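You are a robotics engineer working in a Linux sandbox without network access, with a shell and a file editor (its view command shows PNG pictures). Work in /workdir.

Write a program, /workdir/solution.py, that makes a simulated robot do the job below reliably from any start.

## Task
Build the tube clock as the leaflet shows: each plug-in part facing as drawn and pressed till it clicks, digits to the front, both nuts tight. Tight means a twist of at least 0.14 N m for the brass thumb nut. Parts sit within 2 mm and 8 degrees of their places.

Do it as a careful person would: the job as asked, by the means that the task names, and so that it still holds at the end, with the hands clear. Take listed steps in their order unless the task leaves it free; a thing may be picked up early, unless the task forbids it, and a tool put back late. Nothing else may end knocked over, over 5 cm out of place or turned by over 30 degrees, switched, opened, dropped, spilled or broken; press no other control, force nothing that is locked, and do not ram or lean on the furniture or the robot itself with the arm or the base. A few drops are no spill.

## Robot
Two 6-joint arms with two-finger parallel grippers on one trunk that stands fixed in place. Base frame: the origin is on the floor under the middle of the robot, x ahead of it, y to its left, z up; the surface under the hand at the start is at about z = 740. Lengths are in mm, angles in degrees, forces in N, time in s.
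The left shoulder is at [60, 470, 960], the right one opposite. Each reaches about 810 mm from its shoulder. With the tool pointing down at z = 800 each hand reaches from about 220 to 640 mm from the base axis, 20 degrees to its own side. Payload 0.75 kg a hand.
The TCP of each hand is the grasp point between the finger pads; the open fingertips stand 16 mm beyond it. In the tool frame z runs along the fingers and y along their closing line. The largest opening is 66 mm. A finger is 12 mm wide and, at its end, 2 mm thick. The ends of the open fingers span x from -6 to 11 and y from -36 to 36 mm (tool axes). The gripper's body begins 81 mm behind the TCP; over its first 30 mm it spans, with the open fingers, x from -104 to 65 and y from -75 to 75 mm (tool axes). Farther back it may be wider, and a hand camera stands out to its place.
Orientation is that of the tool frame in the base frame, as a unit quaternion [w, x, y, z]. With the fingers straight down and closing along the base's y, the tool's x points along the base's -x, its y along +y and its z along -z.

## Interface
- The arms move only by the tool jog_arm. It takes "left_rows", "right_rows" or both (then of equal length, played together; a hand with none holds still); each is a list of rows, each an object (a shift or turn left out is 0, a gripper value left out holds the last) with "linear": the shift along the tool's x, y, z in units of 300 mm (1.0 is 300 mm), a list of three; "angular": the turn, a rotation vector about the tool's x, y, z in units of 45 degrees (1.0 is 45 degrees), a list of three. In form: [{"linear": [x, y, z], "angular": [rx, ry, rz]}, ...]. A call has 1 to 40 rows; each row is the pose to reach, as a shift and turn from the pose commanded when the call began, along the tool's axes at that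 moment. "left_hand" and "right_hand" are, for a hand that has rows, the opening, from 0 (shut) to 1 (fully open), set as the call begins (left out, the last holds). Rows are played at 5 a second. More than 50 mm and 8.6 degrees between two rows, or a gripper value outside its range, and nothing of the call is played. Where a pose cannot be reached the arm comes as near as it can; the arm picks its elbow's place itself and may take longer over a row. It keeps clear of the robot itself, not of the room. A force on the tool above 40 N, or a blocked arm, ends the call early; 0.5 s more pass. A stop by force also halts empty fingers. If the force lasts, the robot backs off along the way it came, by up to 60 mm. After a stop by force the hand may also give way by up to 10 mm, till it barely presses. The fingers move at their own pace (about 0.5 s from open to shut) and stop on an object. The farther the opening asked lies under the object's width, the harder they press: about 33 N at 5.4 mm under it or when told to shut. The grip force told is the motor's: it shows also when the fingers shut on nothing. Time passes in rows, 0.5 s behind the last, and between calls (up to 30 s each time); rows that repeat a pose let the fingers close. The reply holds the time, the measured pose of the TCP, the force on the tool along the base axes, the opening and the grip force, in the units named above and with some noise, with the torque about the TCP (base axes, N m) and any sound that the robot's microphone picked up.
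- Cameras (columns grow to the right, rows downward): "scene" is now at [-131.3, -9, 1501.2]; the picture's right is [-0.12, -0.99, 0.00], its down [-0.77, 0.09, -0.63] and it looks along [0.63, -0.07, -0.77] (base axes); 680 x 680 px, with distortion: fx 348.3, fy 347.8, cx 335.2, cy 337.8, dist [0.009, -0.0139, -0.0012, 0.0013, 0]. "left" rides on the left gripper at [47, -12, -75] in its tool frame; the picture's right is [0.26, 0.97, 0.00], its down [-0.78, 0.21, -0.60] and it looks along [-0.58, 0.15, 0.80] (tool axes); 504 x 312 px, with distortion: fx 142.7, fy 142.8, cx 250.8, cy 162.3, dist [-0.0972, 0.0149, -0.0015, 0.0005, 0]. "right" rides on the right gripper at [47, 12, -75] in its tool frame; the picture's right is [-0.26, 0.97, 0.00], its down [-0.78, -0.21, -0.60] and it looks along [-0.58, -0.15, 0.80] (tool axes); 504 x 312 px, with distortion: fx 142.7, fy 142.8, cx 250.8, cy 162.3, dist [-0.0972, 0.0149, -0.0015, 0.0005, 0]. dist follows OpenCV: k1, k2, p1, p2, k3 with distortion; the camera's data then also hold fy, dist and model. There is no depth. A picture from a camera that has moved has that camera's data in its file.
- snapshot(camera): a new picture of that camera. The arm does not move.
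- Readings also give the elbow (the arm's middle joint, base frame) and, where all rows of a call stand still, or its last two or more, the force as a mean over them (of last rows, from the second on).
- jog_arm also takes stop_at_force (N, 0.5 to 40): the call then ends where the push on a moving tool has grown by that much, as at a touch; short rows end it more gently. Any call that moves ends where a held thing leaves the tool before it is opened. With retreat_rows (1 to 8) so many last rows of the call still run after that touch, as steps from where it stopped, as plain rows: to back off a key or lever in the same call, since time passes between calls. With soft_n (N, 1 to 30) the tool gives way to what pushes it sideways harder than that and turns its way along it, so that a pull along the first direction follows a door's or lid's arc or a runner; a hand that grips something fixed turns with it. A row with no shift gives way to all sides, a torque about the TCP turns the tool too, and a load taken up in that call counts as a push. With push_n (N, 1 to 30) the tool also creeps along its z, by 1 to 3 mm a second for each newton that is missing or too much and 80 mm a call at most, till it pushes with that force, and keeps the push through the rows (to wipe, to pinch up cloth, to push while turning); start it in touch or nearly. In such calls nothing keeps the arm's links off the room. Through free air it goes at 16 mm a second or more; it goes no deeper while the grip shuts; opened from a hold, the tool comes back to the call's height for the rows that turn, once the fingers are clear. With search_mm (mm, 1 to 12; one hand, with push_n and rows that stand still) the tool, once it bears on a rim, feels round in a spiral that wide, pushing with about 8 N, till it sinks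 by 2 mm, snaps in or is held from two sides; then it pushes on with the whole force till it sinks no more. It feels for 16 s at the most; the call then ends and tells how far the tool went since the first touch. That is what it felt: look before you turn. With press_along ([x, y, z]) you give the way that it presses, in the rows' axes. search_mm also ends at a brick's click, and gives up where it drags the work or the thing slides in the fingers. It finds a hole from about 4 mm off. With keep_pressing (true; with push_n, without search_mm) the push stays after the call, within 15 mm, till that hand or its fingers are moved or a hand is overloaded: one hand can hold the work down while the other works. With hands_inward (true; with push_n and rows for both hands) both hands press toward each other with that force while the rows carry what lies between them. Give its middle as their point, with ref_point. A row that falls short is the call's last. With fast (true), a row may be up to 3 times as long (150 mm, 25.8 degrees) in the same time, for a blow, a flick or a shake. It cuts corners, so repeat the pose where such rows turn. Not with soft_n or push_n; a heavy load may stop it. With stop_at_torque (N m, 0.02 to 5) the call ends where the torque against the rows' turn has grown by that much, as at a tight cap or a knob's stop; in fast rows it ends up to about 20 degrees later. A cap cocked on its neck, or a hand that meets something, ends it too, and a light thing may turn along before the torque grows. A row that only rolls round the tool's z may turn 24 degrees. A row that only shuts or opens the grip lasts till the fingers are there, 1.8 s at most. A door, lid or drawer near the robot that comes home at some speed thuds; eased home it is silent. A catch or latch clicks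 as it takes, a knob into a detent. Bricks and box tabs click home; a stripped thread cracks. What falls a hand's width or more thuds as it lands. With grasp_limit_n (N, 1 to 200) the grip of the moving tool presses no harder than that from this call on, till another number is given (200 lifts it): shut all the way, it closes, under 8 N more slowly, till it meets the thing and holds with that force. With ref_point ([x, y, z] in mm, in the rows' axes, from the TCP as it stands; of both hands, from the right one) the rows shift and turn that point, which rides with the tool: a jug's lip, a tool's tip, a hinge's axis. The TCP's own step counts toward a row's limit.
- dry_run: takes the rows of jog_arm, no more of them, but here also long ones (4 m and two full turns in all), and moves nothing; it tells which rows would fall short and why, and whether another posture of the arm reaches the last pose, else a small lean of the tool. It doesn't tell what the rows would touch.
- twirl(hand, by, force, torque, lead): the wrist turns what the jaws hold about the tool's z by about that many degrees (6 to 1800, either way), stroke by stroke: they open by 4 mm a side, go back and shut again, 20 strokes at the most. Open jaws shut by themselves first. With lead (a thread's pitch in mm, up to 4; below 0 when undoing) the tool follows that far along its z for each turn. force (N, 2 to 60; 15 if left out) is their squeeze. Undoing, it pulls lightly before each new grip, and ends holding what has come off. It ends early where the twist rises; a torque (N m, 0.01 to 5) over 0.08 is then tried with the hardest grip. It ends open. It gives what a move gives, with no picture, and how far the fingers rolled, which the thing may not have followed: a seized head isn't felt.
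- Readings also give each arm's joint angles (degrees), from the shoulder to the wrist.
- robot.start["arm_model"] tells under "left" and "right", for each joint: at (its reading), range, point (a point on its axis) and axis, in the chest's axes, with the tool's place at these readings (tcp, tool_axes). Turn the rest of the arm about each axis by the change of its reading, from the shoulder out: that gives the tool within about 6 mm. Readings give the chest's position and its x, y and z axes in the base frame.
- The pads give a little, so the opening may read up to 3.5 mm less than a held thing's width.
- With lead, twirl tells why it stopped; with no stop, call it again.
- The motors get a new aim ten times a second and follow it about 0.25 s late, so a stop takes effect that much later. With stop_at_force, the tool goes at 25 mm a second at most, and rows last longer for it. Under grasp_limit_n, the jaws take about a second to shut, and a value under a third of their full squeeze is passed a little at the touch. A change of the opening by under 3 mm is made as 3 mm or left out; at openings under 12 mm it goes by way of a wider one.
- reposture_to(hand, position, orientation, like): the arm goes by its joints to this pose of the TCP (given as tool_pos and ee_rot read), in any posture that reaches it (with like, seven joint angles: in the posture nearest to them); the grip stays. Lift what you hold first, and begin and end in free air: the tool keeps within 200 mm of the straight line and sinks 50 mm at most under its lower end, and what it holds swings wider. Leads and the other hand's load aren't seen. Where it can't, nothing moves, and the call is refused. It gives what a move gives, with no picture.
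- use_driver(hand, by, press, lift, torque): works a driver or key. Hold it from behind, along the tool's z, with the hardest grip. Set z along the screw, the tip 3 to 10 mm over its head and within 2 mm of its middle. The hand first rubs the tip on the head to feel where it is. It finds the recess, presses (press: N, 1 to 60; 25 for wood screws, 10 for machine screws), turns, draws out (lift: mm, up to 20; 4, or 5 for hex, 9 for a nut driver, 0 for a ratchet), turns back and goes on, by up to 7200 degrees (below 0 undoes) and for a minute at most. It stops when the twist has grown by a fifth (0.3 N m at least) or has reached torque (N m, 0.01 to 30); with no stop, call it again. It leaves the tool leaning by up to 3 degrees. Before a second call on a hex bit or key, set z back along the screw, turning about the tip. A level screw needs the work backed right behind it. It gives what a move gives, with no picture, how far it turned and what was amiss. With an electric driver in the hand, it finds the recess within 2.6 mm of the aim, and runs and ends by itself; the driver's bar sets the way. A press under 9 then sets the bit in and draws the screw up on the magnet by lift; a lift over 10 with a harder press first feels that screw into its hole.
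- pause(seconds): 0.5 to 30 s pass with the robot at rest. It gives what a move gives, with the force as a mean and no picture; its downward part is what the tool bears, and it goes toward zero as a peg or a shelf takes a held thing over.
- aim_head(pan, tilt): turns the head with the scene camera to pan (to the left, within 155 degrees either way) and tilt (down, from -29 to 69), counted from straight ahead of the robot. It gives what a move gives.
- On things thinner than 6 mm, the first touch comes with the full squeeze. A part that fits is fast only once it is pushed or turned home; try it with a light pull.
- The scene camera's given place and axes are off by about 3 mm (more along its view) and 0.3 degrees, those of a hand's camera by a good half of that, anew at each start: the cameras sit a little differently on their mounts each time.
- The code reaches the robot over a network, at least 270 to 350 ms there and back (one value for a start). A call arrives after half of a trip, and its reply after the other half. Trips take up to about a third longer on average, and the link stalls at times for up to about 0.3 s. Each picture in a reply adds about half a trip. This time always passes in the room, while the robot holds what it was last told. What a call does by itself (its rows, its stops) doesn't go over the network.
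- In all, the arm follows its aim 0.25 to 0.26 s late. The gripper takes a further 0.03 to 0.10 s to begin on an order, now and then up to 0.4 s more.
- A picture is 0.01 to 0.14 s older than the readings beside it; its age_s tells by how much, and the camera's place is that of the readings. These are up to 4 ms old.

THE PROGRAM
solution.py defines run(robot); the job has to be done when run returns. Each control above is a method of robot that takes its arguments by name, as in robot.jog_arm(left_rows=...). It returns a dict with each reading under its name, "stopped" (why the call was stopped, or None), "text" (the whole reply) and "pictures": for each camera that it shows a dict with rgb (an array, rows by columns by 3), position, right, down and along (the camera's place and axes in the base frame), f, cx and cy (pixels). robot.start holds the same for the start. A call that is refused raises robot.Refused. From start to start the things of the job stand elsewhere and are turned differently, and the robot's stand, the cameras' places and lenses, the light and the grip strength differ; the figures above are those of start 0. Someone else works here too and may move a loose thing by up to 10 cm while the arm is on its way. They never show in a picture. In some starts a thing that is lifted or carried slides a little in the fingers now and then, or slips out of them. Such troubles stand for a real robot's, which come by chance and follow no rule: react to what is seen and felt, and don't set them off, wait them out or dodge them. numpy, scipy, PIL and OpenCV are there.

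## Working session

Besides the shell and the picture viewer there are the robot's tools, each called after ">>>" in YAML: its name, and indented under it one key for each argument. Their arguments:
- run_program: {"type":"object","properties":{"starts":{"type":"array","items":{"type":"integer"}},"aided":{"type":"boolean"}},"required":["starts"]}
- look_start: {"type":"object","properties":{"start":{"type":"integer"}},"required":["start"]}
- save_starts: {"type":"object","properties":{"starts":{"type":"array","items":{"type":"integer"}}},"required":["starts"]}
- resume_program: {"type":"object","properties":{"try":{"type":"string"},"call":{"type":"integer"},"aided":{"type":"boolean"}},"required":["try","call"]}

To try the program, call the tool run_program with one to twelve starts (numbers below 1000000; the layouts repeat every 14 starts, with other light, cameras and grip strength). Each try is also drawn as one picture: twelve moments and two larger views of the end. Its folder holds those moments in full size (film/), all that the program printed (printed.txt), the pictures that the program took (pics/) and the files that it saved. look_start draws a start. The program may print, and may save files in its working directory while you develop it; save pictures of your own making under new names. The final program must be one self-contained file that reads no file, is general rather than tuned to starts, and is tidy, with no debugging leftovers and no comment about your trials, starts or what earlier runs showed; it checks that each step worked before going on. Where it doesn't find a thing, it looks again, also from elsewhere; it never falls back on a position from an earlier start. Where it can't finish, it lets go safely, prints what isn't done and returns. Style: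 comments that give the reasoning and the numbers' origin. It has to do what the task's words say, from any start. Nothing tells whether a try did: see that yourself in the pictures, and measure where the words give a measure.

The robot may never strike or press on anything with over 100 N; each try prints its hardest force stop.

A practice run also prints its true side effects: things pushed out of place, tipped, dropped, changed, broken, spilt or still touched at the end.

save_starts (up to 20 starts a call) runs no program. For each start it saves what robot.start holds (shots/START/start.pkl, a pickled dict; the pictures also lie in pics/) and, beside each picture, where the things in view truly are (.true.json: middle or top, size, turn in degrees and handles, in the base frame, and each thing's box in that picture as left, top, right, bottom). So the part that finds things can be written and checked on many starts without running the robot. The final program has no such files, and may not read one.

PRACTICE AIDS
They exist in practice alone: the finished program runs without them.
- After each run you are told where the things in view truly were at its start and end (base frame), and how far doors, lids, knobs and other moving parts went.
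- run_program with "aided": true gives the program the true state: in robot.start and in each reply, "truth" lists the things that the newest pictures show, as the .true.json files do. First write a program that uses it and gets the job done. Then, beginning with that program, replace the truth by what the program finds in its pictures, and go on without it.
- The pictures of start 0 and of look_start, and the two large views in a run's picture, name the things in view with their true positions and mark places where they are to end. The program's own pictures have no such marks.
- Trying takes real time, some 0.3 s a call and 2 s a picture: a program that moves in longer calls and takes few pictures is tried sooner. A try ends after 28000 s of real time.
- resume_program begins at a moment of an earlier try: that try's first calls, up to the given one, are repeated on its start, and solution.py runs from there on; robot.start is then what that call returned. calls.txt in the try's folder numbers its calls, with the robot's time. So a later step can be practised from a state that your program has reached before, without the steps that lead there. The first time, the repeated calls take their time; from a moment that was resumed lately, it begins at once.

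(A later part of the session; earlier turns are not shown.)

```bash
cd /workdir; cat src/50_arm.py src/55_room.py src/60_calib.py
```

```text
# ----------------------------------------------------------------------------
# The arms.
# ----------------------------------------------------------------------------

# Link lengths as robot.start["arm_model"] gives them.
UPPER_ARM, FOREARM, HAND = np.array([59.55, 0.0, 300.0]), 300.0, 199.7
TOOL_DOWN = np.diag([-1.0, 1.0, -1.0])
WIDEST = 66.0
# The joints' ranges from the same model, less a few degrees; the wrist is kept bent, off its singular line.
LOWEST, HIGHEST = np.array([-120.0, -60, 14, -110, 6, -170]), np.array([120.0, 68, 150, 110, 122, 170])
# Friction: a joint stays put until its order leads by SLACK degrees, and then stops within SCATTER.
SLACK = np.array([0.11, 0.8, 0.32, 0.2, 0.12, 0.12])
SCATTER = np.array([0.06, 0.07, 0.11, 0.1, 0.14, 0.14])
# N m for each degree by which an order leads its joint, from force readings against a fixed stop.
STIFFNESS = np.array([1.6, 4.6, 4.0, 1.0, 2.1, 0.25])


def quaternion_axes(quaternion):
    w, x, y, z = quaternion
    return Rotation.from_quat([x, y, z, w]).as_matrix()


def heading_vector(heading):
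    return turn(Z * heading)[:, 0]


def heading_of(vector):
    return float(np.degrees(np.arctan2(vector[1], vector[0])))


def pointing(heading, lean=0.0, toward=None):
    """Tool axes with the camera on the near side as one looks along heading, and the fingers
    leaning from straight down toward that heading or another one."""
    way = heading_vector(heading if toward is None else toward)
    return turn(np.cross(way, Z) * lean) @ turn(Z * heading) @ TOOL_DOWN


def camera_pose(picture):
    left, _, right = np.linalg.svd(np.stack([picture["right"], picture["down"], picture["along"]], 1))
    return pose(picture["position"], left @ right)


class Kinematics:
    """An arm's six joints, counted about the base's z or y when all stand at 0."""

    def __init__(self, shoulder):
        self.shoulder = np.asarray(shoulder, float)

    def chain(self, joints):
        """The tool's pose and its Jacobian (mm and degrees for a degree)."""
        axes, place, lines = np.eye(3), self.shoulder, []
        for angle, axis, link in zip(joints, (Z, Y, Y, Z, Y, Z), (0 * Z, UPPER_ARM, FOREARM * Z, 0 * Z, 0 * Z, HAND * Z)):
            lines.append((axes @ axis, place))
            axes = axes @ turn(axis * angle)
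            place = place + axes @ link
        directions, points = np.array(lines).transpose(1, 0, 2)
        return pose(place, axes), np.c_[np.radians(np.cross(directions, place - points)), directions].T

    def forward(self, joints):
        return self.chain(joints)[0]

    def inverse(self, tool):
        """The joints for a pose with the elbow up and the wrist bent down, or None beyond reach."""
        wrist = tool[:3, 3] - HAND * tool[:3, 2] - self.shoulder
        out, far, upper = np.hypot(*wrist[:2]), norm(wrist), norm(UPPER_ARM)
        cosine = (upper ** 2 + far ** 2 - FOREARM ** 2) / (2 * upper * far)
        if abs(cosine) >= 1:
            return None
        waist = np.degrees(np.arctan2(wrist[1], wrist[0]))
        first = np.arctan2(out, wrist[2]) - np.arccos(cosine)
        second = np.degrees(np.arctan2(out - upper * np.sin(first), wrist[2] - upper * np.cos(first)))
        shoulder = np.degrees(first - np.arctan2(UPPER_ARM[0], UPPER_ARM[2]))
        rest = (turn(Z * waist) @ turn(Y * second)).T @ tool[:3, :3]
        roll, bend, spin = np.degrees([np.arctan2(rest[1, 2], rest[0, 2]), np.arccos(np.clip(rest[2, 2], -1, 1)),
                                       np.arctan2(rest[2, 1], -rest[2, 0])])
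        return np.array([waist, shoulder, second - shoulder, roll, bend, spin])


class Arm(Kinematics):
    """An arm with its camera.  Poses are those of the real fingers, not the ones that the motors tell."""

    def __init__(self, link, side):
        start = link.robot.start
        super().__init__(np.add(start["chest position"], start["arm_model"][side]["point"][1]))
        self.link, self.side = link, side
        self.signs = np.ones(6) if side == "right" else np.array([-1.0, 1, 1, -1, 1, -1])
        self.offsets, self.bend = np.zeros(6), np.eye(4)
        self.read(start)
        self.order = self.joints.copy()
        self.sag, self.slack = np.zeros(6), SLACK.copy()
        self.unsure = np.array([np.diag([0.3, 0.2 * slack]) ** 2 for slack in SLACK])
        self.lens = Lens(start["pictures"][side])
        self.told_mount = inv(self.forward(self.joints)) @ camera_pose(start["pictures"][side])
        self.mount = self.told_mount.copy()
        self.brightest = np.zeros((self.lens.height, self.lens.width), np.float32)
        self.views, self.held, self.parked = [], None, False
        link.arms.append(self)

    def read(self, reply):
        """The joint readings are rounded to 0.1 degrees, a millimetre at the tool; the pose sharpens them."""
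        joints = np.delete(reply[self.side + "_joint angles"], 2) * self.signs
        told = pose(reply[self.side + "_tool_pos"], quaternion_axes(reply[self.side + "_ee_rot"]))
        tool, jacobian = self.chain(joints)
        weights = 1 / np.array([0.1, 0.1, 0.1, 0.05, 0.05, 0.05])
        rows = np.vstack([jacobian * weights[:, None], np.eye(6) / 0.04])
        self.joints = joints + np.linalg.lstsq(rows, np.r_[gap(told, tool) * weights, np.zeros(6)], rcond=None)[0]
        self.force = np.array(reply[self.side + "_wrist_force"], float)
        self.torque = np.array(reply[self.side + "_torque"], float)
        self.opening = float(reply[self.side + "_opening"])

    def tool_at(self, joints):
        return self.forward(joints + self.offsets) @ self.bend

    @property
    def tool(self):
        return self.tool_at(self.joints)

    def solve(self, tool):
        joints = self.inverse(tool @ inv(self.bend))
        return None if joints is None else joints - self.offsets

    def leeway(self, tool):
        """By how many degrees the joints stay inside their ranges at this pose; below 0 it is out of reach."""
        joints = self.solve(tool)
        return -90.0 if joints is None else float(np.minimum(joints - LOWEST, HIGHEST - joints).min())

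    def outward(self, point):
        return heading_of(point - self.shoulder)

    def play(self, orders, **options):
        """Sends a list of joint orders as rows.  Gives the last reply."""
        steps, last, self.parked = [], self.order, False
        for order in orders:
            step = gap(self.forward(order), self.forward(last))
            count = int(max(norm(step[:3]) / 44, norm(step[3:]) / 7.8)) + 1
            steps += [last + (order - last) * (k + 1) / count for k in range(count)]
            last = order
        for first in range(0, len(steps), 40):
            part, back = steps[first:first + 40], inv(self.forward(self.order))
            moves = [back @ self.forward(order) for order in part]
            rows = [{"linear": (move[:3, 3] / 300).tolist(), "angular": (turn_of(move) / 45).tolist()} for move in moves]
            reply = self.link.call("jog_arm", **{self.side + "_rows": rows}, **options)
            self.order = part[-1]
            if reply["stopped"] or "out of reach" in reply["text"]:
                self.order = self.joints.copy()
                reply["short"] = True
                break
        return reply

    def follow(self, path, hold=2, free=True, **options):
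        """Takes the joints along a path, each led by its slack, and then eases them.

        Only a move through free air tells anything about sag and slack.
        """
        orders, last, way = [], self.joints, np.zeros(6)
        start = self.joints
        for joints in path:
            moving = np.abs(joints - last) > SCATTER / 2
            way = np.where(moving, np.sign(joints - last), way)
            last = np.where(moving, joints, last)
            orders.append(joints + self.sag + way * self.slack)
        reply = self.play(orders + orders[-1:] * hold + [path[-1] + self.sag], **options)
        if free and "short" not in reply:
            self.learn(path[-1] - self.joints, way, np.abs(path[-1] - start).max())
        return reply

    def learn(self, short, way, travel):
        """A Kalman step for each joint's sag and slack, from how far it fell short."""
        for k in range(6):
            self.unsure[k] += np.diag([0.015 + 0.01 * min(travel, 30), 0.001 * min(travel, 30)]) ** 2
            if way[k]:
                effect = np.array([1.0, way[k]])
                gain = self.unsure[k] @ effect / (effect @ self.unsure[k] @ effect + SCATTER[k] ** 2)
                self.sag[k] += gain[0] * short[k]
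                self.slack[k] = np.clip(self.slack[k] + gain[1] * short[k], SLACK[k] / 2, SLACK[k] * 2)
                self.unsure[k] -= np.outer(gain, effect @ self.unsure[k])

    def line(self, target, pace=30.0, first=None):
        """Joint positions along the straight way to a pose."""
        first = self.joints if first is None else first
        start, goal = self.tool_at(first), self.solve(target)
        spin = goal[5] - first[5]
        step = gap(target @ pose(axes=turn(-Z * spin)), start)
        count = int(max(norm(step[:3]) / pace, norm(step[3:]) / 5, abs(spin) / 6.5)) + 1
        path = []
        for k in range(1, count):
            joints = self.solve(nudged(start, step * k / count) @ pose(axes=turn(Z * spin * k / count)))
            even = first + (goal - first) * k / count
            if joints is None or (np.minimum(joints - LOWEST, HIGHEST - joints)[:5] < 0).any():
                joints = even
            joints[5] = even[5] + wrap(joints[5] - even[5])
            path.append(joints)
        return path + [goal]

    def move(self, *targets, pace=30.0, **options):
        path = [self.joints]
        for target in targets:
            path += self.line(target, pace, path[-1])
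        return self.follow(path[1:], **options)

    def settle(self, target, within=0.6, tries=4):
        """Moves to a pose again and again until the readings have the fingers there; height counts half."""
        for _ in range(tries):
            miss = gap(target, self.tool)
            if norm(miss[:3] * (1, 1, 0.5)) < within and norm(miss[3:]) < 0.7:
                break
            self.move(target, pace=12)

    def lead(self, force, torque=(0, 0, 0)):
        """By how much the orders must lead the joints for the tool to exert this force and torque."""
        jacobian = self.chain(self.joints)[1]
        return (np.degrees(force) @ jacobian[:3] / 1000 + np.asarray(torque) @ jacobian[3:]) / STIFFNESS

    def press(self, force, at=(0, 0, 0), rows=6, **options):
        """Builds up a force at a point of the tool.  A plain order to go down would push sideways too, half as hard."""
        lead = self.lead(force, np.cross(self.tool[:3, :3] @ at, force) / 1000)
        lead += np.clip(lead, -self.slack, self.slack) * 0.7
        start, end = self.order, self.joints + self.sag + lead
        ramp = [start + (end - start) * (k + 1) / rows for k in range(rows)]
        return self.play(ramp + [end] * 3, **options)

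    def ease(self):
        """Takes all push off the tool, so that it does not spring aside when it comes free."""
        rest = self.joints + self.sag
        return self.play([(self.order + rest) / 2] + [rest] * 3)

    def grip(self, opening, **options):
        return self.play([self.order] * 3, **{self.side + "_hand": opening / WIDEST}, **options)

    def look(self):
        picture = self.link.call("snapshot", camera=self.side)["pictures"][self.side]
        # The joints creep; the picture's data tell where they had got to.
        flange, jacobian = self.chain(self.joints)
        self.joints = self.joints + np.linalg.lstsq(
            jacobian, gap(camera_pose(picture) @ inv(self.told_mount), flange), rcond=1e-3)[0]
        if self.opening > WIDEST - 0.5:
            self.brightest = np.maximum(self.brightest, picture["rgb"].mean(2, dtype=np.float32))
        return Shot(picture["rgb"], self.lens, self.tool @ self.mount, finger_mask(self.lens, self.mount, self.opening))


class Link:
    def __init__(self, robot):
        self.robot, self.arms, self.heard = robot, [], ""

    def call(self, name, **arguments):
        reply = getattr(self.robot, name)(**arguments)
        self.heard += str(reply.get("heard") or "")
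        if "left_tool_pos" in reply:
            for arm in self.arms:
                arm.read(reply)
        return reply


# ----------------------------------------------------------------------------
# Keeping clear.  The hand is a cloud of points and each thing an upright box.
# ----------------------------------------------------------------------------


def box_points(low, high, spacing):
    """Points on the faces of a box."""
    lines = [np.linspace(a, b, int((b - a) / spacing) + 2) for a, b in zip(low, high)]
    grid = np.stack(np.meshgrid(*lines), -1).reshape(-1, 3)
    return grid[((grid == low) | (grid == high)).any(1)]


# The body as the robot's description gives it, drawn on to the wrist, and the camera's housing.
BODY_POINTS = np.vstack([box_points((-104, -75, -111), (65, 75, -81), 20), box_points((-50, -50, -230), (65, 50, -111), 30),
                         [(x, y, z) for x, z in ((31, -88), (47, -75), (63, -62), (77, -81)) for y in (-35, -12, 12, 35)]])
# One finger, from its 2 mm end back to the slide: the corners of its section at each depth.
FINGER_POINTS = np.array([(x, y, z) for z in (16, 12, 8, 3, -3, -10, -20, -32, -45, -60)
                          for x in np.linspace(-2 - 0.36 * (16 - z), 10 + 0.2 * (16 - z), 4)
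                          for y in (0.1 * (16 - z), 2.5 + 0.44 * (16 - z))])


def hand_points(opening):
    return np.vstack([finger_points(FINGER_POINTS, opening, 1), finger_points(FINGER_POINTS, opening, -1), BODY_POINTS])


def room_around(points, boxes):
    """The least distance from points to boxes, each the pose of its foot and a size as in Kind."""
    least = np.inf
    for frame, size in boxes:
        at = np.abs(carry(inv(frame), points) - Z * size[-1] / 2)
        out = at - (*size[:2], size[2] / 2) if len(size) == 3 else np.c_[np.hypot(*at.T[:2]) - size[0], at[:, 2] - size[1] / 2]
        least = min(least, (np.linalg.norm(np.maximum(out, 0), axis=1) + np.minimum(out.max(1), 0)).min())
    return float(least)


def raised(arm, tool, by):
    """The pose so much higher, drawn in toward the shoulder as far as the arm's reach asks."""
    for back in range(0, 200, 5):
        higher = shifted(tool, Z * by - heading_vector(arm.outward(tool[:3, 3])) * back)
        if arm.leeway(higher) > 0:
            return higher
    return tool


def travel(arm, target, boxes, load=None, margin=22.0):
    """Takes the hand to a pose by the lowest way that keeps it and its load (points in the tool's frame) clear.

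    The margin is twice what the soft joints sag on a long move.
    """
    points = hand_points(arm.opening) if load is None else np.vstack([hand_points(arm.opening), load])

    def room(tool):
        cloud = carry(tool, points)
        return min(room_around(cloud, boxes), cloud[:, 2].min() - TABLE)

    start, best = arm.tool, None
    lower = min(start[2, 3], target[2, 3])
    for rise in range(0, 281, 20):
        ends = [raised(arm, tool, max(lower + rise - tool[2, 3], 0)) for tool in (start, target)]
        least = min(room(arm.tool_at(joints)) for joints in [arm.solve(ends[0])] + arm.line(ends[1], 20, arm.solve(ends[0]))
                    if joints is not None)
        if best is None or least > best[0] + 1:
            best = least, ends
        if least > margin:
            break
    over_start, over_target = best[1]
    if norm(gap(over_start, start)) > 1:
        reply = arm.move(over_start, over_target)
    else:
        reply = arm.move(over_target)
    if norm(gap(over_target, target)) > 1 and not reply["stopped"]:
        reply = arm.move(target, pace=20)
    return reply


def view_pose(arm, point, distance, spin=0.0, lean=0.0, toward=0.0):
    """A tool pose that has the point in the free upper half of the hand's picture.

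    spin and toward count from the line that leads out from the shoulder.  The tool leans out
    farther where the arm would not reach otherwise.
    """
    out = arm.outward(point)
    sight = np.array([-0.12, -np.sign(arm.mount[1, 3]) * 0.08, 1.0])
    for more in range(0, 60, 4):
        axes = turn(np.cross(heading_vector(out), Z) * more) @ pointing(out + spin, lean, out + toward)
        tool = pose(point - axes @ (sight * distance + arm.mount[:3, 3]), axes)
        if arm.leeway(tool) > 2:
            return tool
    return None


def calibrate(arms, anchors):
    """Finds the joints' zero errors from views of the base, which stands flat on the table.

    Each view is (joints, the base as the camera saw it, its information matrix, the number of the
    place where the base stood).  anchors holds a guess (x, y, yaw) for each place; better ones come back.
    """
    arms = [arm for arm in arms if arm.views]
    count = 12 * len(arms)
    # The robot's description allows for some degrees at the joints, and 6 mm or so in the head camera's guess.
    doubts = np.r_[np.tile([1.5, 1.5, 1.5, 3, 3, 3, 1, 1, 1, 0.2, 0.2, 0.2], len(arms)), np.tile([6, 6, 1], len(anchors))]
    guess = np.r_[np.zeros(count), np.ravel(anchors)]
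    floor = np.diag([0.4, 0.4, 0.4, 0.3, 0.3, 0.1]) ** 2
    views = [(arm, joints, seen, np.linalg.inv(np.linalg.cholesky(4 * np.linalg.inv(sure) + floor)), place)
             for arm in arms for joints, seen, sure, place in arm.views]

    def misses(scaled):
        values = guess + scaled * doubts
        for arm, own in zip(arms, values[:count].reshape(-1, 12)):
            arm.offsets, arm.bend = own[:6], pose(own[6:9], turn(own[9:]))
        stood = [level(x, y, TABLE, yaw) for x, y, yaw in values[count:].reshape(-1, 3)]
        return np.concatenate([white @ gap(arm.tool_at(joints) @ arm.mount @ seen, stood[place])
                               for arm, joints, seen, white, place in views] + [scaled])

    scaled = least_squares(misses, np.zeros(len(guess)), loss="soft_l1", f_scale=2, max_nfev=15).x
    misses(scaled)
    return (guess + scaled * doubts)[count:].reshape(-1, 3)


def find_blur(shot, solids, frame):
    """Cameras differ in sharpness; this keeps the blur with which the drawing fits best."""
    scores = {}
    for shot.lens.blur in (0.45, 0.55, 0.65, 0.8, 1.0, 1.25):
        match = Match(shot, solids, frame)
        scores[shot.lens.blur] = ((match.image - match.drawn) ** 2 * match.weight[..., None]).sum() / match.weight.sum()
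    shot.lens.blur = min(scores, key=scores.get)
```

```bash
cd /workdir; cat src/70_bench.py src/75_plan.py src/80_job.py
```

```text
# ----------------------------------------------------------------------------
# What is known of the bench.
# ----------------------------------------------------------------------------

# The part of the table that the arms reach, as its middle and its half sizes.
BENCH, BENCH_SPAN = np.array([515.0, -50.0, TABLE]), np.array([275.0, 470.0])
# How far a thing that stands on the table may be from upright and from its height (mm and degrees).
ON_TABLE = (0.5, 0.1, 0.1)


class Trouble(Exception):
    """A step went wrong in a way that another try may mend."""


def upright(frame, height):
    return level(frame[0, 3], frame[1, 3], height, yaw_of(frame))


def apart(frame, other):
    return norm(frame[:2, 3] - other[:2, 3])


class Thing:
    """A part; frame is the pose of its foot, on the base once it is mounted and else in the room."""

    def __init__(self, kind, frame):
        self.kind, self.frame = kind, frame

    def cloud(self):
        size = self.kind.size
        return box_points((-size[0], -size[-2], 0), (size[0], size[-2], size[-1]), 15)


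class Bench:
    def __init__(self, link):
        self.link, self.lens = link, Lens(link.robot.start["pictures"]["scene"])
        self.lens.blur, self.amiss = 0.6, np.zeros(3)
        self.base = self.rack = self.rest = None
        self.loose, self.mounted, self.decoys, self.clutter = [], [], [], []

    def wanted(self, name):
        """The places on the base that still lack this kind of part."""
        return [level(*place) for place in dict(STEPS)[name]
                if not any(thing.kind.name == name and apart(thing.frame, pose(place)) < 5 for thing in self.mounted)]

    def clock(self):
        """The model of the base with what is on it."""
        return BASE + [solid.moved(*thing.frame[:3, 3]) for thing in self.mounted for solid in thing.kind.solids]

    def boxes(self, but=None):
        """All that the hands must keep clear of."""
        boxes = [(thing.frame, thing.kind.size) for thing in self.loose if thing is not but]
        if but is None or but.kind.name != "base":
            boxes += [(self.base, KINDS["base"].size)] + [(self.base @ level(x, RING_Y, 0), (12, RING_TOP)) for x in RINGS]
            boxes += [(self.base @ level(side * STUD_X, STUD_Y, 0), (2.5, STUD)) for side in (1, -1)]
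            boxes += [(self.base @ thing.frame, thing.kind.size) for thing in self.mounted if thing is not but]
        if self.rest is not None and (but is None or but.kind.name != "plate"):
            boxes.append((self.rest, (85, 30, 12)))
        return boxes + ([] if self.rack is None else [(self.rack, KINDS["rack"].size)])

    def picture(self):
        picture = self.link.call("snapshot", camera="scene")["pictures"]["scene"]
        return Shot(picture["rgb"], self.lens, shifted(camera_pose(picture), self.amiss))

    def find_large(self, shot, kind, solids, sketch=None):
        """The pose at which a large thing fits a picture best, if it fits well."""
        best = 0.3, None
        for score, frame in search(shot, kind, BENCH, BENCH_SPAN, 3, sketch):
            match = fit(shot, solids, frame, (20, 20, *ON_TABLE, 10), (2, 1, 0))
            if score * match.score > best[0] and match.shown > 0.5:
                best = score * match.score, upright(match.frame, frame[2, 3])
        return best[1]

    def find_base(self, shot):
        """Looks where the base stood before it looks everywhere."""
        if self.base is not None:
            match = fit(shot, self.clock(), upright(self.base, TABLE), (10, 10, *ON_TABLE, 5), (2, 1, 0))
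            if match.score > 0.55:
                return upright(match.frame, TABLE)
        return self.find_large(shot, KINDS["base"], self.clock(), self.clock() if self.mounted else None)

    def survey(self, shot):
        """Takes stock of all things in a picture of the bench.  What it does not show is kept as known."""
        base = self.find_base(shot)
        if base is None:
            raise Trouble("the base is not in sight")
        self.base = base
        shot = shot.without(shot.cover(self.clock(), base, 1))
        if self.rack is None:
            self.rack = self.find_large(shot, KINDS["rack"], FULL_RACK)
            if self.rack is not None:
                self.loose += [Thing(KINDS["tube"], self.rack @ level(x, y, 5)) for x, y in HOLES]
        tubes = [thing for thing in self.loose if thing.kind.name == "tube"]
        self.loose = list(tubes)
        if self.rack is not None:
            shot = shot.without(shot.cover(FULL_RACK, self.rack, 1))
        if self.wanted("plate"):
            plate = self.find_large(shot, KINDS["plate"], RESTING_PLATE)
            if plate is not None:
                self.loose.append(Thing(KINDS["plate"], plate))
                self.rest = upright(plate, TABLE)
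                shot = shot.without(shot.cover(PLATE, plate, 1))
        self.clutter = specks(shot, BENCH, BENCH_SPAN)
        self.loose += self.small_parts(shot, BENCH, BENCH_SPAN)

    def small_parts(self, shot, middle, span):
        """Hands the specks out to the kinds of part still wanted, the best fits first."""
        kinds = [KINDS[name] for name, _ in STEPS[:-1] if name != "plate" and self.wanted(name)]
        offers = [(score, kind, frame) for kind in kinds for score, frame in search(shot, kind, middle, span, 6)]
        found = []
        for score, kind, frame in sorted(offers, key=lambda offer: -offer[0]):
            if (score > 0.55 and sum(thing.kind is kind for thing in found) < len(self.wanted(kind.name))
                    and all(apart(frame, thing.frame) > 14 for thing in found)
                    and all(thing.kind is not kind or apart(frame, thing.frame) > 14 for thing in self.decoys)):
                found.append(Thing(kind, frame))
        return found


# ----------------------------------------------------------------------------
# Choosing a grip: one that an arm can reach and has room for, both where the
# thing lies and where it is to go.
# ----------------------------------------------------------------------------

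# The outline of a finger's pad, from 35 mm up round the tip and back.
PAD = np.vstack([np.linspace(a, b, 40) for a, b in (((-14.6, 0, -18), (-2, 0, 17)), ((-2, 0, 17), (10, 0, 17)),
                                                    ((10, 0, 17), (17, 0, -18)))])
# Leaning to the camera's side, the hand clears the table up to 45 degrees; the other way its long side dips early.
LEANS = (0, 5, 10, 15, 20, 25, 30, 35, 40, 45, -5, -10, -15, -20)
ALL_ROUND = np.arange(0, 360, 15)
# How high above a part's foot the fingertips end.  A socket's rim stands 4 mm above a seated foot; the chip is too
# low to be held above that, and is pressed home from on top.
TIP_HEIGHTS = {"chip": 3.0, "red module": 5.5, "blue module": 5.0, "buzzer": 5.5, "sleeve": 8.0, "nut": 2.5, "tube": 45.0}


class Grip:
    """The tool's pose in a thing's frame, with its lowest point at low and the pads centred on point below top."""

    def __init__(self, point, axes, low, top, width, gape, cost):
        pad = PAD @ axes.T
        lift = low - pad[:, 2].min()
        touching = pad[pad[:, 2] + lift < top]
        self.tool = pose((*(point - (touching.min(0) + touching.max(0))[:2] / 2), lift), axes)
        self.width, self.opening, self.cost = width, min(width + gape, WIDEST), cost


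def grips(kind, rough=False):
    """The ways to hold a thing; rough ones only serve to bring it nearer."""
    if kind.name == "base":
        # The base is wider than the hand opens.  The notch between its two middle rings is near its centre.
        return [Grip((0, RING_Y), pointing(heading, lean), BOARD + 4, RING_TOP, 19, 15, 0.5 * abs(lean))
                for heading in (0, 180) for lean in LEANS if abs(lean) <= 20]
    if kind.name == "plate":
        # The fingers go into two holes and take the web between them; a finger fits a hole up to 34 degrees of lean.
        return [Grip((x, RING_Y), pointing(heading, lean) @ turn(X * roll), -4.5, 3, width, 18,
                     0.05 * abs(x) + 0.15 * abs(lean) + 0.5 * abs(roll))
                for x, width in ((0, 5), (30.5, 14), (-30.5, 14)) for heading in (90, 270)
                for lean in (0, 8, 15, 20, 25, 30, 34, -8, -15) for roll in (0, 6, -6, 12, -12)]
    low, top = TIP_HEIGHTS[kind.name], min(kind.size[-1], 62)
    if len(kind.size) == 2:
        sides = [(heading, kind.size[0], 0) for heading in ALL_ROUND]
    elif rough:
        # A light part turns square to the pads when they meet it a little askew.
        sides = [(90 * k + askew, kind.size[1 - k % 2], askew) for k in range(4) for askew in (0, 8, -8, 15, -15)]
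    else:
        sides = [(0, kind.size[1], 0), (180, kind.size[1], 0)]
    steepest = 45 if rough else 15 if kind.name in PLUGS else 25
    return [Grip((0, 0), pointing(heading, lean), min(low, 2.5) if rough and low < 10 else low, top, 2 * half, 14,
                 0.15 * abs(lean) + 0.1 * max(-lean, 0) + 0.3 * abs(askew) + 0.5 * max(lean - 40, 0))
            for heading, half, askew in sides for lean in LEANS if lean <= steepest]


def reach_cost(arm, tool, lift=0.0):
    """Counts against a pose near the end of a joint's range, where the arm is stretched and least exact."""
    joints = arm.solve(tool)
    if joints is None or (lift and arm.leeway(shifted(tool, Z * lift)) < 0):
        return np.inf
    leeway = np.minimum(joints - LOWEST, HIGHEST - joints).min()
    return np.inf if leeway < 0 else 0.3 * max(14 - leeway, 0) + 0.01 * abs(joints[5])


def room_cost(tool, opening, boxes, least=1.5):
    """Counts against a pose with little room round the hand."""
    cloud = carry(tool, hand_points(opening))
    body = cloud[-len(BODY_POINTS):]
    room = min(room_around(cloud, boxes), room_around(body, boxes) - 5, body[:, 2].min() - TABLE - 5)
    # The leaflets stand along the far edge of the mats, 690 mm out, and lean back by some 20 degrees.
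    beyond = (body[:, 0] - 690 - 0.35 * (body[:, 2] - TABLE)).max()
    return np.inf if room < least else 1.5 * max(6 - room, 0) + 0.2 * max(beyond + 15, 0)


def plan(arms, thing, goals, boxes, rough=False, lift=25.0):
    """The best (arm, grip, goal) to take a thing to one of the goals, each (cost, pose); None if there is none."""
    offers = []
    for arm in arms:
        starts = [(grip.cost + reach_cost(arm, thing.frame @ grip.tool, 15), grip) for grip in grips(thing.kind, rough)]
        for cost, grip in sorted(starts, key=lambda start: start[0]):
            if cost < np.inf:
                offers.append((cost, arm, grip))
    best = np.inf, None
    for cost, arm, grip in sorted(offers, key=lambda offer: offer[0]):
        if cost > best[0]:
            break
        start = thing.frame @ grip.tool
        cost += room_cost(start, grip.opening, boxes)
        if cost > best[0] or cost == np.inf:
            continue
        spin = arm.solve(start)[5]
        ends = [(extra + reach_cost(arm, goal @ grip.tool, lift), goal) for extra, goal in goals if cost + extra < best[0]]
        for more, goal in sorted(ends, key=lambda end: end[0]):
            if cost + more >= best[0]:
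                break
            more += 0.01 * abs(arm.solve(goal @ grip.tool)[5] - spin) + room_cost(goal @ grip.tool, grip.width + 7, boxes, 0.5)
            if cost + more < best[0]:
                best = cost + more, (arm, grip, goal)
    return best[1]


# ----------------------------------------------------------------------------
# Handling: looking closely, taking, carrying and letting go.
# ----------------------------------------------------------------------------

# Where the base is built on: across the robot, digits toward it, near enough for both arms to reach all of it.
WORK_PLACE = (300.0, -20.0, -90.0)
# Views for calibration as (distance, spin, lean, toward); between them they work every joint.
VIEWS = [(230, 0, 0, 0), (190, 60, 0, 0), (180, 100, 25, 100), (170, 0, 30, 0), (180, -100, 25, -100),
         (170, -40, 25, 70), (170, 40, 25, -70)]


class Handling:
    def __init__(self, robot):
        self.link = Link(robot)
        self.arms = [Arm(self.link, side) for side in ("left", "right")]
        self.bench = Bench(self.link)
        self.anchors = []

    def other(self, arm):
        return self.arms[arm is self.arms[0]]

    def ready(self):
        return [arm for arm in self.arms if len(arm.views) >= 4]

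    def go(self, arm, target):
        """Moves a hand and its load through free air."""
        if not self.other(arm).parked and self.other(arm).held is None:
            self.park(self.other(arm))
        self.fly(arm, target)

    def fly(self, arm, target):
        thing = arm.held
        load = None if thing is None else carry(arm.hold, thing.cloud())
        reply = travel(arm, target, [] if self.bench.base is None else self.bench.boxes(thing), load)
        self.check_hold(arm)
        if reply["stopped"]:
            raise Trouble(f"the {arm.side} arm was stopped: {reply['stopped']}")

    def park(self, arm):
        """Puts a hand beside the bench, out of the other's way and out of the head camera's view."""
        if not arm.parked:
            self.fly(arm, pose((300, np.sign(arm.shoulder[1]) * 430, 960), pointing(0)))
            arm.parked = True

    def survey(self):
        for arm in self.arms:
            self.park(arm)
        self.bench.survey(self.bench.picture())

    def learn_arm(self, arm, views):
        """Looks at the base from several sides, to learn how far the arm's readings are off."""
        bench = self.bench
        arm.grip(WIDEST)
        for distance, spin, lean, toward in views:
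            for farther in range(0, 121, 20):
                tool = view_pose(arm, carry(bench.base, 15 * Z), distance + farther, spin, lean, toward)
                # Before calibration the hand may be 20 mm from where it is read.
                if tool is not None and room_around(carry(tool, hand_points(WIDEST)), bench.boxes()) > 35:
                    break
            else:
                continue
            self.go(arm, tool)
            shot = arm.look()
            match = fit(shot, BASE, slide(shot, BASE, bench.base, 30, 1.5)[1], (10, 10, 10, 5, 5, 5), (3, 1.5, 0.7, 0), rounds=5)
            if match.score < 0.6:
                continue
            if not arm.views:
                find_blur(shot, BASE, match.frame)
            arm.views.append((arm.joints.copy(), inv(shot.camera) @ match.frame, match.sure, len(self.anchors) - 1))
            arm.mount = find_mount(arm.lens, arm.brightest, arm.told_mount)
            places = calibrate(self.arms, self.anchors)
            bench.base = level(*places[-1, :2], TABLE, places[-1, 2])

    def anchor(self):
        """Notes where the head camera sees the base, as a start for calibration."""
        self.survey()
        self.anchors.append((*self.bench.base[:2, 3], yaw_of(self.bench.base)))

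    def see_base(self, arm, shot):
        """Measures the base in a hand's picture."""
        bench, model = self.bench, self.bench.clock()
        if arm.held is not None:
            shot = shot.without(shot.cover(arm.held.kind.solids, arm.tool @ arm.hold))
        known = upright(bench.base, TABLE)
        match = fit(shot, model, bench.base, (4, 4, 1.5, 0.3, 0.3, 2), (1.5, 0.7, 0), known)
        if match.score < 0.6:
            known = slide(shot, model, known, 40, 1.5)[1]
            match = fit(shot, model, known, (10, 10, 1.5, 0.3, 0.3, 8), (3, 1.5, 0.7, 0))
        if match.score < 0.55 or match.shown < 0.1:
            raise Trouble("the base is not where it was")
        bench.base = match.frame

    def see_loose(self, arm, thing, span):
        """Measures a thing that lies within span of where it was last seen."""
        kind, shot, height = thing.kind, arm.look(), thing.frame[2, 3]
        starts = [thing.frame]
        if kind.name == "base":
            self.see_base(arm, shot)
            thing.frame = upright(self.bench.base, TABLE)
            return
        if kind.name == "tube":
            shot = self.only_tube(shot, thing)
        elif kind.large:
            starts.append(slide(shot, kind.sketch, thing.frame, span, 1.5)[1])
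        else:
            reach = span * shot.lens.focus[0] / norm(thing.frame[:3, 3] - shot.camera[:3, 3])
            turns = kind.turns if span > 10 else [0]
            starts = [max((spot(shot, kind.solids, thing.frame @ level(0, 0, 0, yaw), reach) for yaw in turns),
                          key=lambda entry: entry[0])[1]]
        solids = TUBE if kind.name == "tube" else kind.solids
        doubt = (4, 4, *ON_TABLE, 0.01 if kind.round or kind.name == "tube" else 8)
        match = max((fit(shot, solids, start, doubt, (2, 1, 0)) for start in starts), key=lambda match: match.score)
        if match.score < 0.5 or match.shown < 0.3:
            raise Trouble(f"the {kind.name} is not where it was")
        thing.frame = upright(match.frame, height)

    def only_tube(self, shot, tube):
        """Hides the other tubes from a picture, as far as they do not stand behind this one."""
        def distance(thing):
            return apart(thing.frame, shot.camera)

        own = shot.cover([Solid((0, 0, 7), 11, 55, "glass")], tube.frame, 0)
        for thing in self.bench.loose:
            if thing.kind is tube.kind and thing is not tube:
                cover = shot.cover([Solid((0, 0, 9.5), 11, 66, "glass")], thing.frame, 1)
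                shot = shot.without(cover if distance(thing) < distance(tube) else cover & ~own)
        return shot

    def see_held(self, arm, shot):
        """Measures how the held thing sits in the fingers.  The pads fix it across them; along them it may slide."""
        kind = arm.held.kind
        doubt = (3, 3, 1.5, 2, 3, 2) if kind.large else (2, 0.5, 1, 0.5, 2, 0.5)
        match = fit(Shot(shot.image, shot.lens, arm.mount, shot.hidden), kind.solids, arm.hold, doubt, (2, 1, 0))
        if match.score > 0.45:
            arm.hold = match.frame
        return match.score

    def check_hold(self, arm):
        """The pads give by up to 3.5 mm; an opening under that tells of empty fingers."""
        if arm.held is not None and arm.opening < max(arm.width - 5, 1.8):
            name, arm.held = arm.held.kind.name, None
            raise Trouble(f"the {name} is no longer in the hand")

    def take(self, thing, goals, rough=False):
        """Takes a thing with a grip that serves for one of the goals.  Gives the arm and that goal, or None."""
        for _ in range(3):
            choice = plan(self.ready(), thing, goals, self.bench.boxes(thing), rough)
            if choice is None:
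                return None
            arm, grip, goal = choice
            planned = thing.frame
            arm.grip(grip.opening)
            self.go(arm, thing.frame @ grip.tool @ pose(-50 * Z))
            self.see_loose(arm, thing, 30)
            near = thing.frame @ grip.tool
            if abs(gap(thing.frame, planned)[5]) < 12 and arm.leeway(near) > 0 and room_cost(
                    near, grip.opening, self.bench.boxes(thing), 0) < np.inf:
                break
        else:
            raise Trouble(f"no steady view of the {thing.kind.name}")
        # The last look is taken with the fingertips just above the thing.
        above = 6 + thing.kind.size[-1] - carry(grip.tool, 17 * Z)[2]
        arm.move(thing.frame @ grip.tool @ pose(-above / -grip.tool[2, 2] * Z), pace=10)
        self.see_loose(arm, thing, 8)
        arm.settle(thing.frame @ grip.tool @ pose(-above / -grip.tool[2, 2] * Z), 1.2, 2)
        arm.move(thing.frame @ grip.tool, pace=4, free=False)
        arm.settle(thing.frame @ grip.tool, 0.8, 2)
        arm.grip(0)
        arm.held, arm.width, arm.hold = thing, grip.width, inv(arm.tool) @ thing.frame
        # The pads have drawn the thing to their middle.
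        arm.hold[1, 3] = inv(grip.tool)[1, 3]
        if thing in self.bench.loose:
            self.bench.loose.remove(thing)
        self.check_hold(arm)
        arm.move(raised(arm, arm.tool, 15), pace=5, free=False)
        arm.move(raised(arm, arm.tool, 15), pace=8)
        self.check_hold(arm)
        return arm, goal

    def let_go(self, arm, gape=8):
        arm.ease()
        arm.grip(arm.opening + gape)
        arm.held = None
        arm.move(arm.tool @ pose(-14 * Z), pace=4, free=False)
        arm.move(arm.tool @ pose(-36 * Z), pace=12)

    def set_down(self, arm, goal):
        """Lowers the held thing on to a level place, 2 mm farther than it should go, and lets go."""
        thing = arm.held
        self.go(arm, shifted(goal @ inv(arm.hold), 18 * Z))
        arm.settle(shifted(goal @ inv(arm.hold), 14 * Z), 1.0, 2)
        self.check_hold(arm)
        arm.move(shifted(goal @ inv(arm.hold), -2 * Z), pace=3, free=False)
        thing.frame = upright(arm.tool @ arm.hold, goal[2, 3])
        self.let_go(arm, 14)
        if thing.kind.name == "base":
            self.bench.base = thing.frame
        else:
            self.bench.loose.append(thing)

    def free_places(self, thing, avoid):
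        """Goals on the open table, with room for the fingers round them and within easy reach."""
        bench = self.bench
        boxes = bench.boxes(thing) + [(avoid, (130, 55, 20))] + [(pose(place), (12, 10)) for place in bench.clutter]
        places = [np.array([x, y, TABLE]) for x in range(290, 521, 25) for y in range(-375, 376, 25)]
        places = [place for place in places if room_around(place[None] + 5 * Z, boxes) > 38
                  and min(norm((place - arm.shoulder)[:2]) for arm in self.ready()) < 540]
        places.sort(key=lambda place: norm(place - thing.frame[:3, 3]))
        return [(0.01 * norm(place - thing.frame[:3, 3]), level(*place, yaw)) for place in places[:6] for yaw in ALL_ROUND[::2]]

    def shift(self, thing, avoid):
        """Takes a part to a free place where it is easy to get at."""
        if thing.kind.name == "tube":
            holes = [self.bench.rack @ level(x, y, 5) for x, y in HOLES]
            goals = [(0.02 * min(apart(hole, pose(arm.shoulder)) for arm in self.arms), hole @ level(0, 0, 0, yaw))
                     for hole in holes for yaw in (-15, 0, 15) if all(apart(hole, other.frame) > 15 for other in self.bench.loose)]
        else:
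            goals = self.free_places(thing, avoid)
        taken = self.take(thing, goals, rough=True)
        if taken is None:
            raise Trouble(f"the {thing.kind.name} is out of reach")
        self.set_down(*taken)
```

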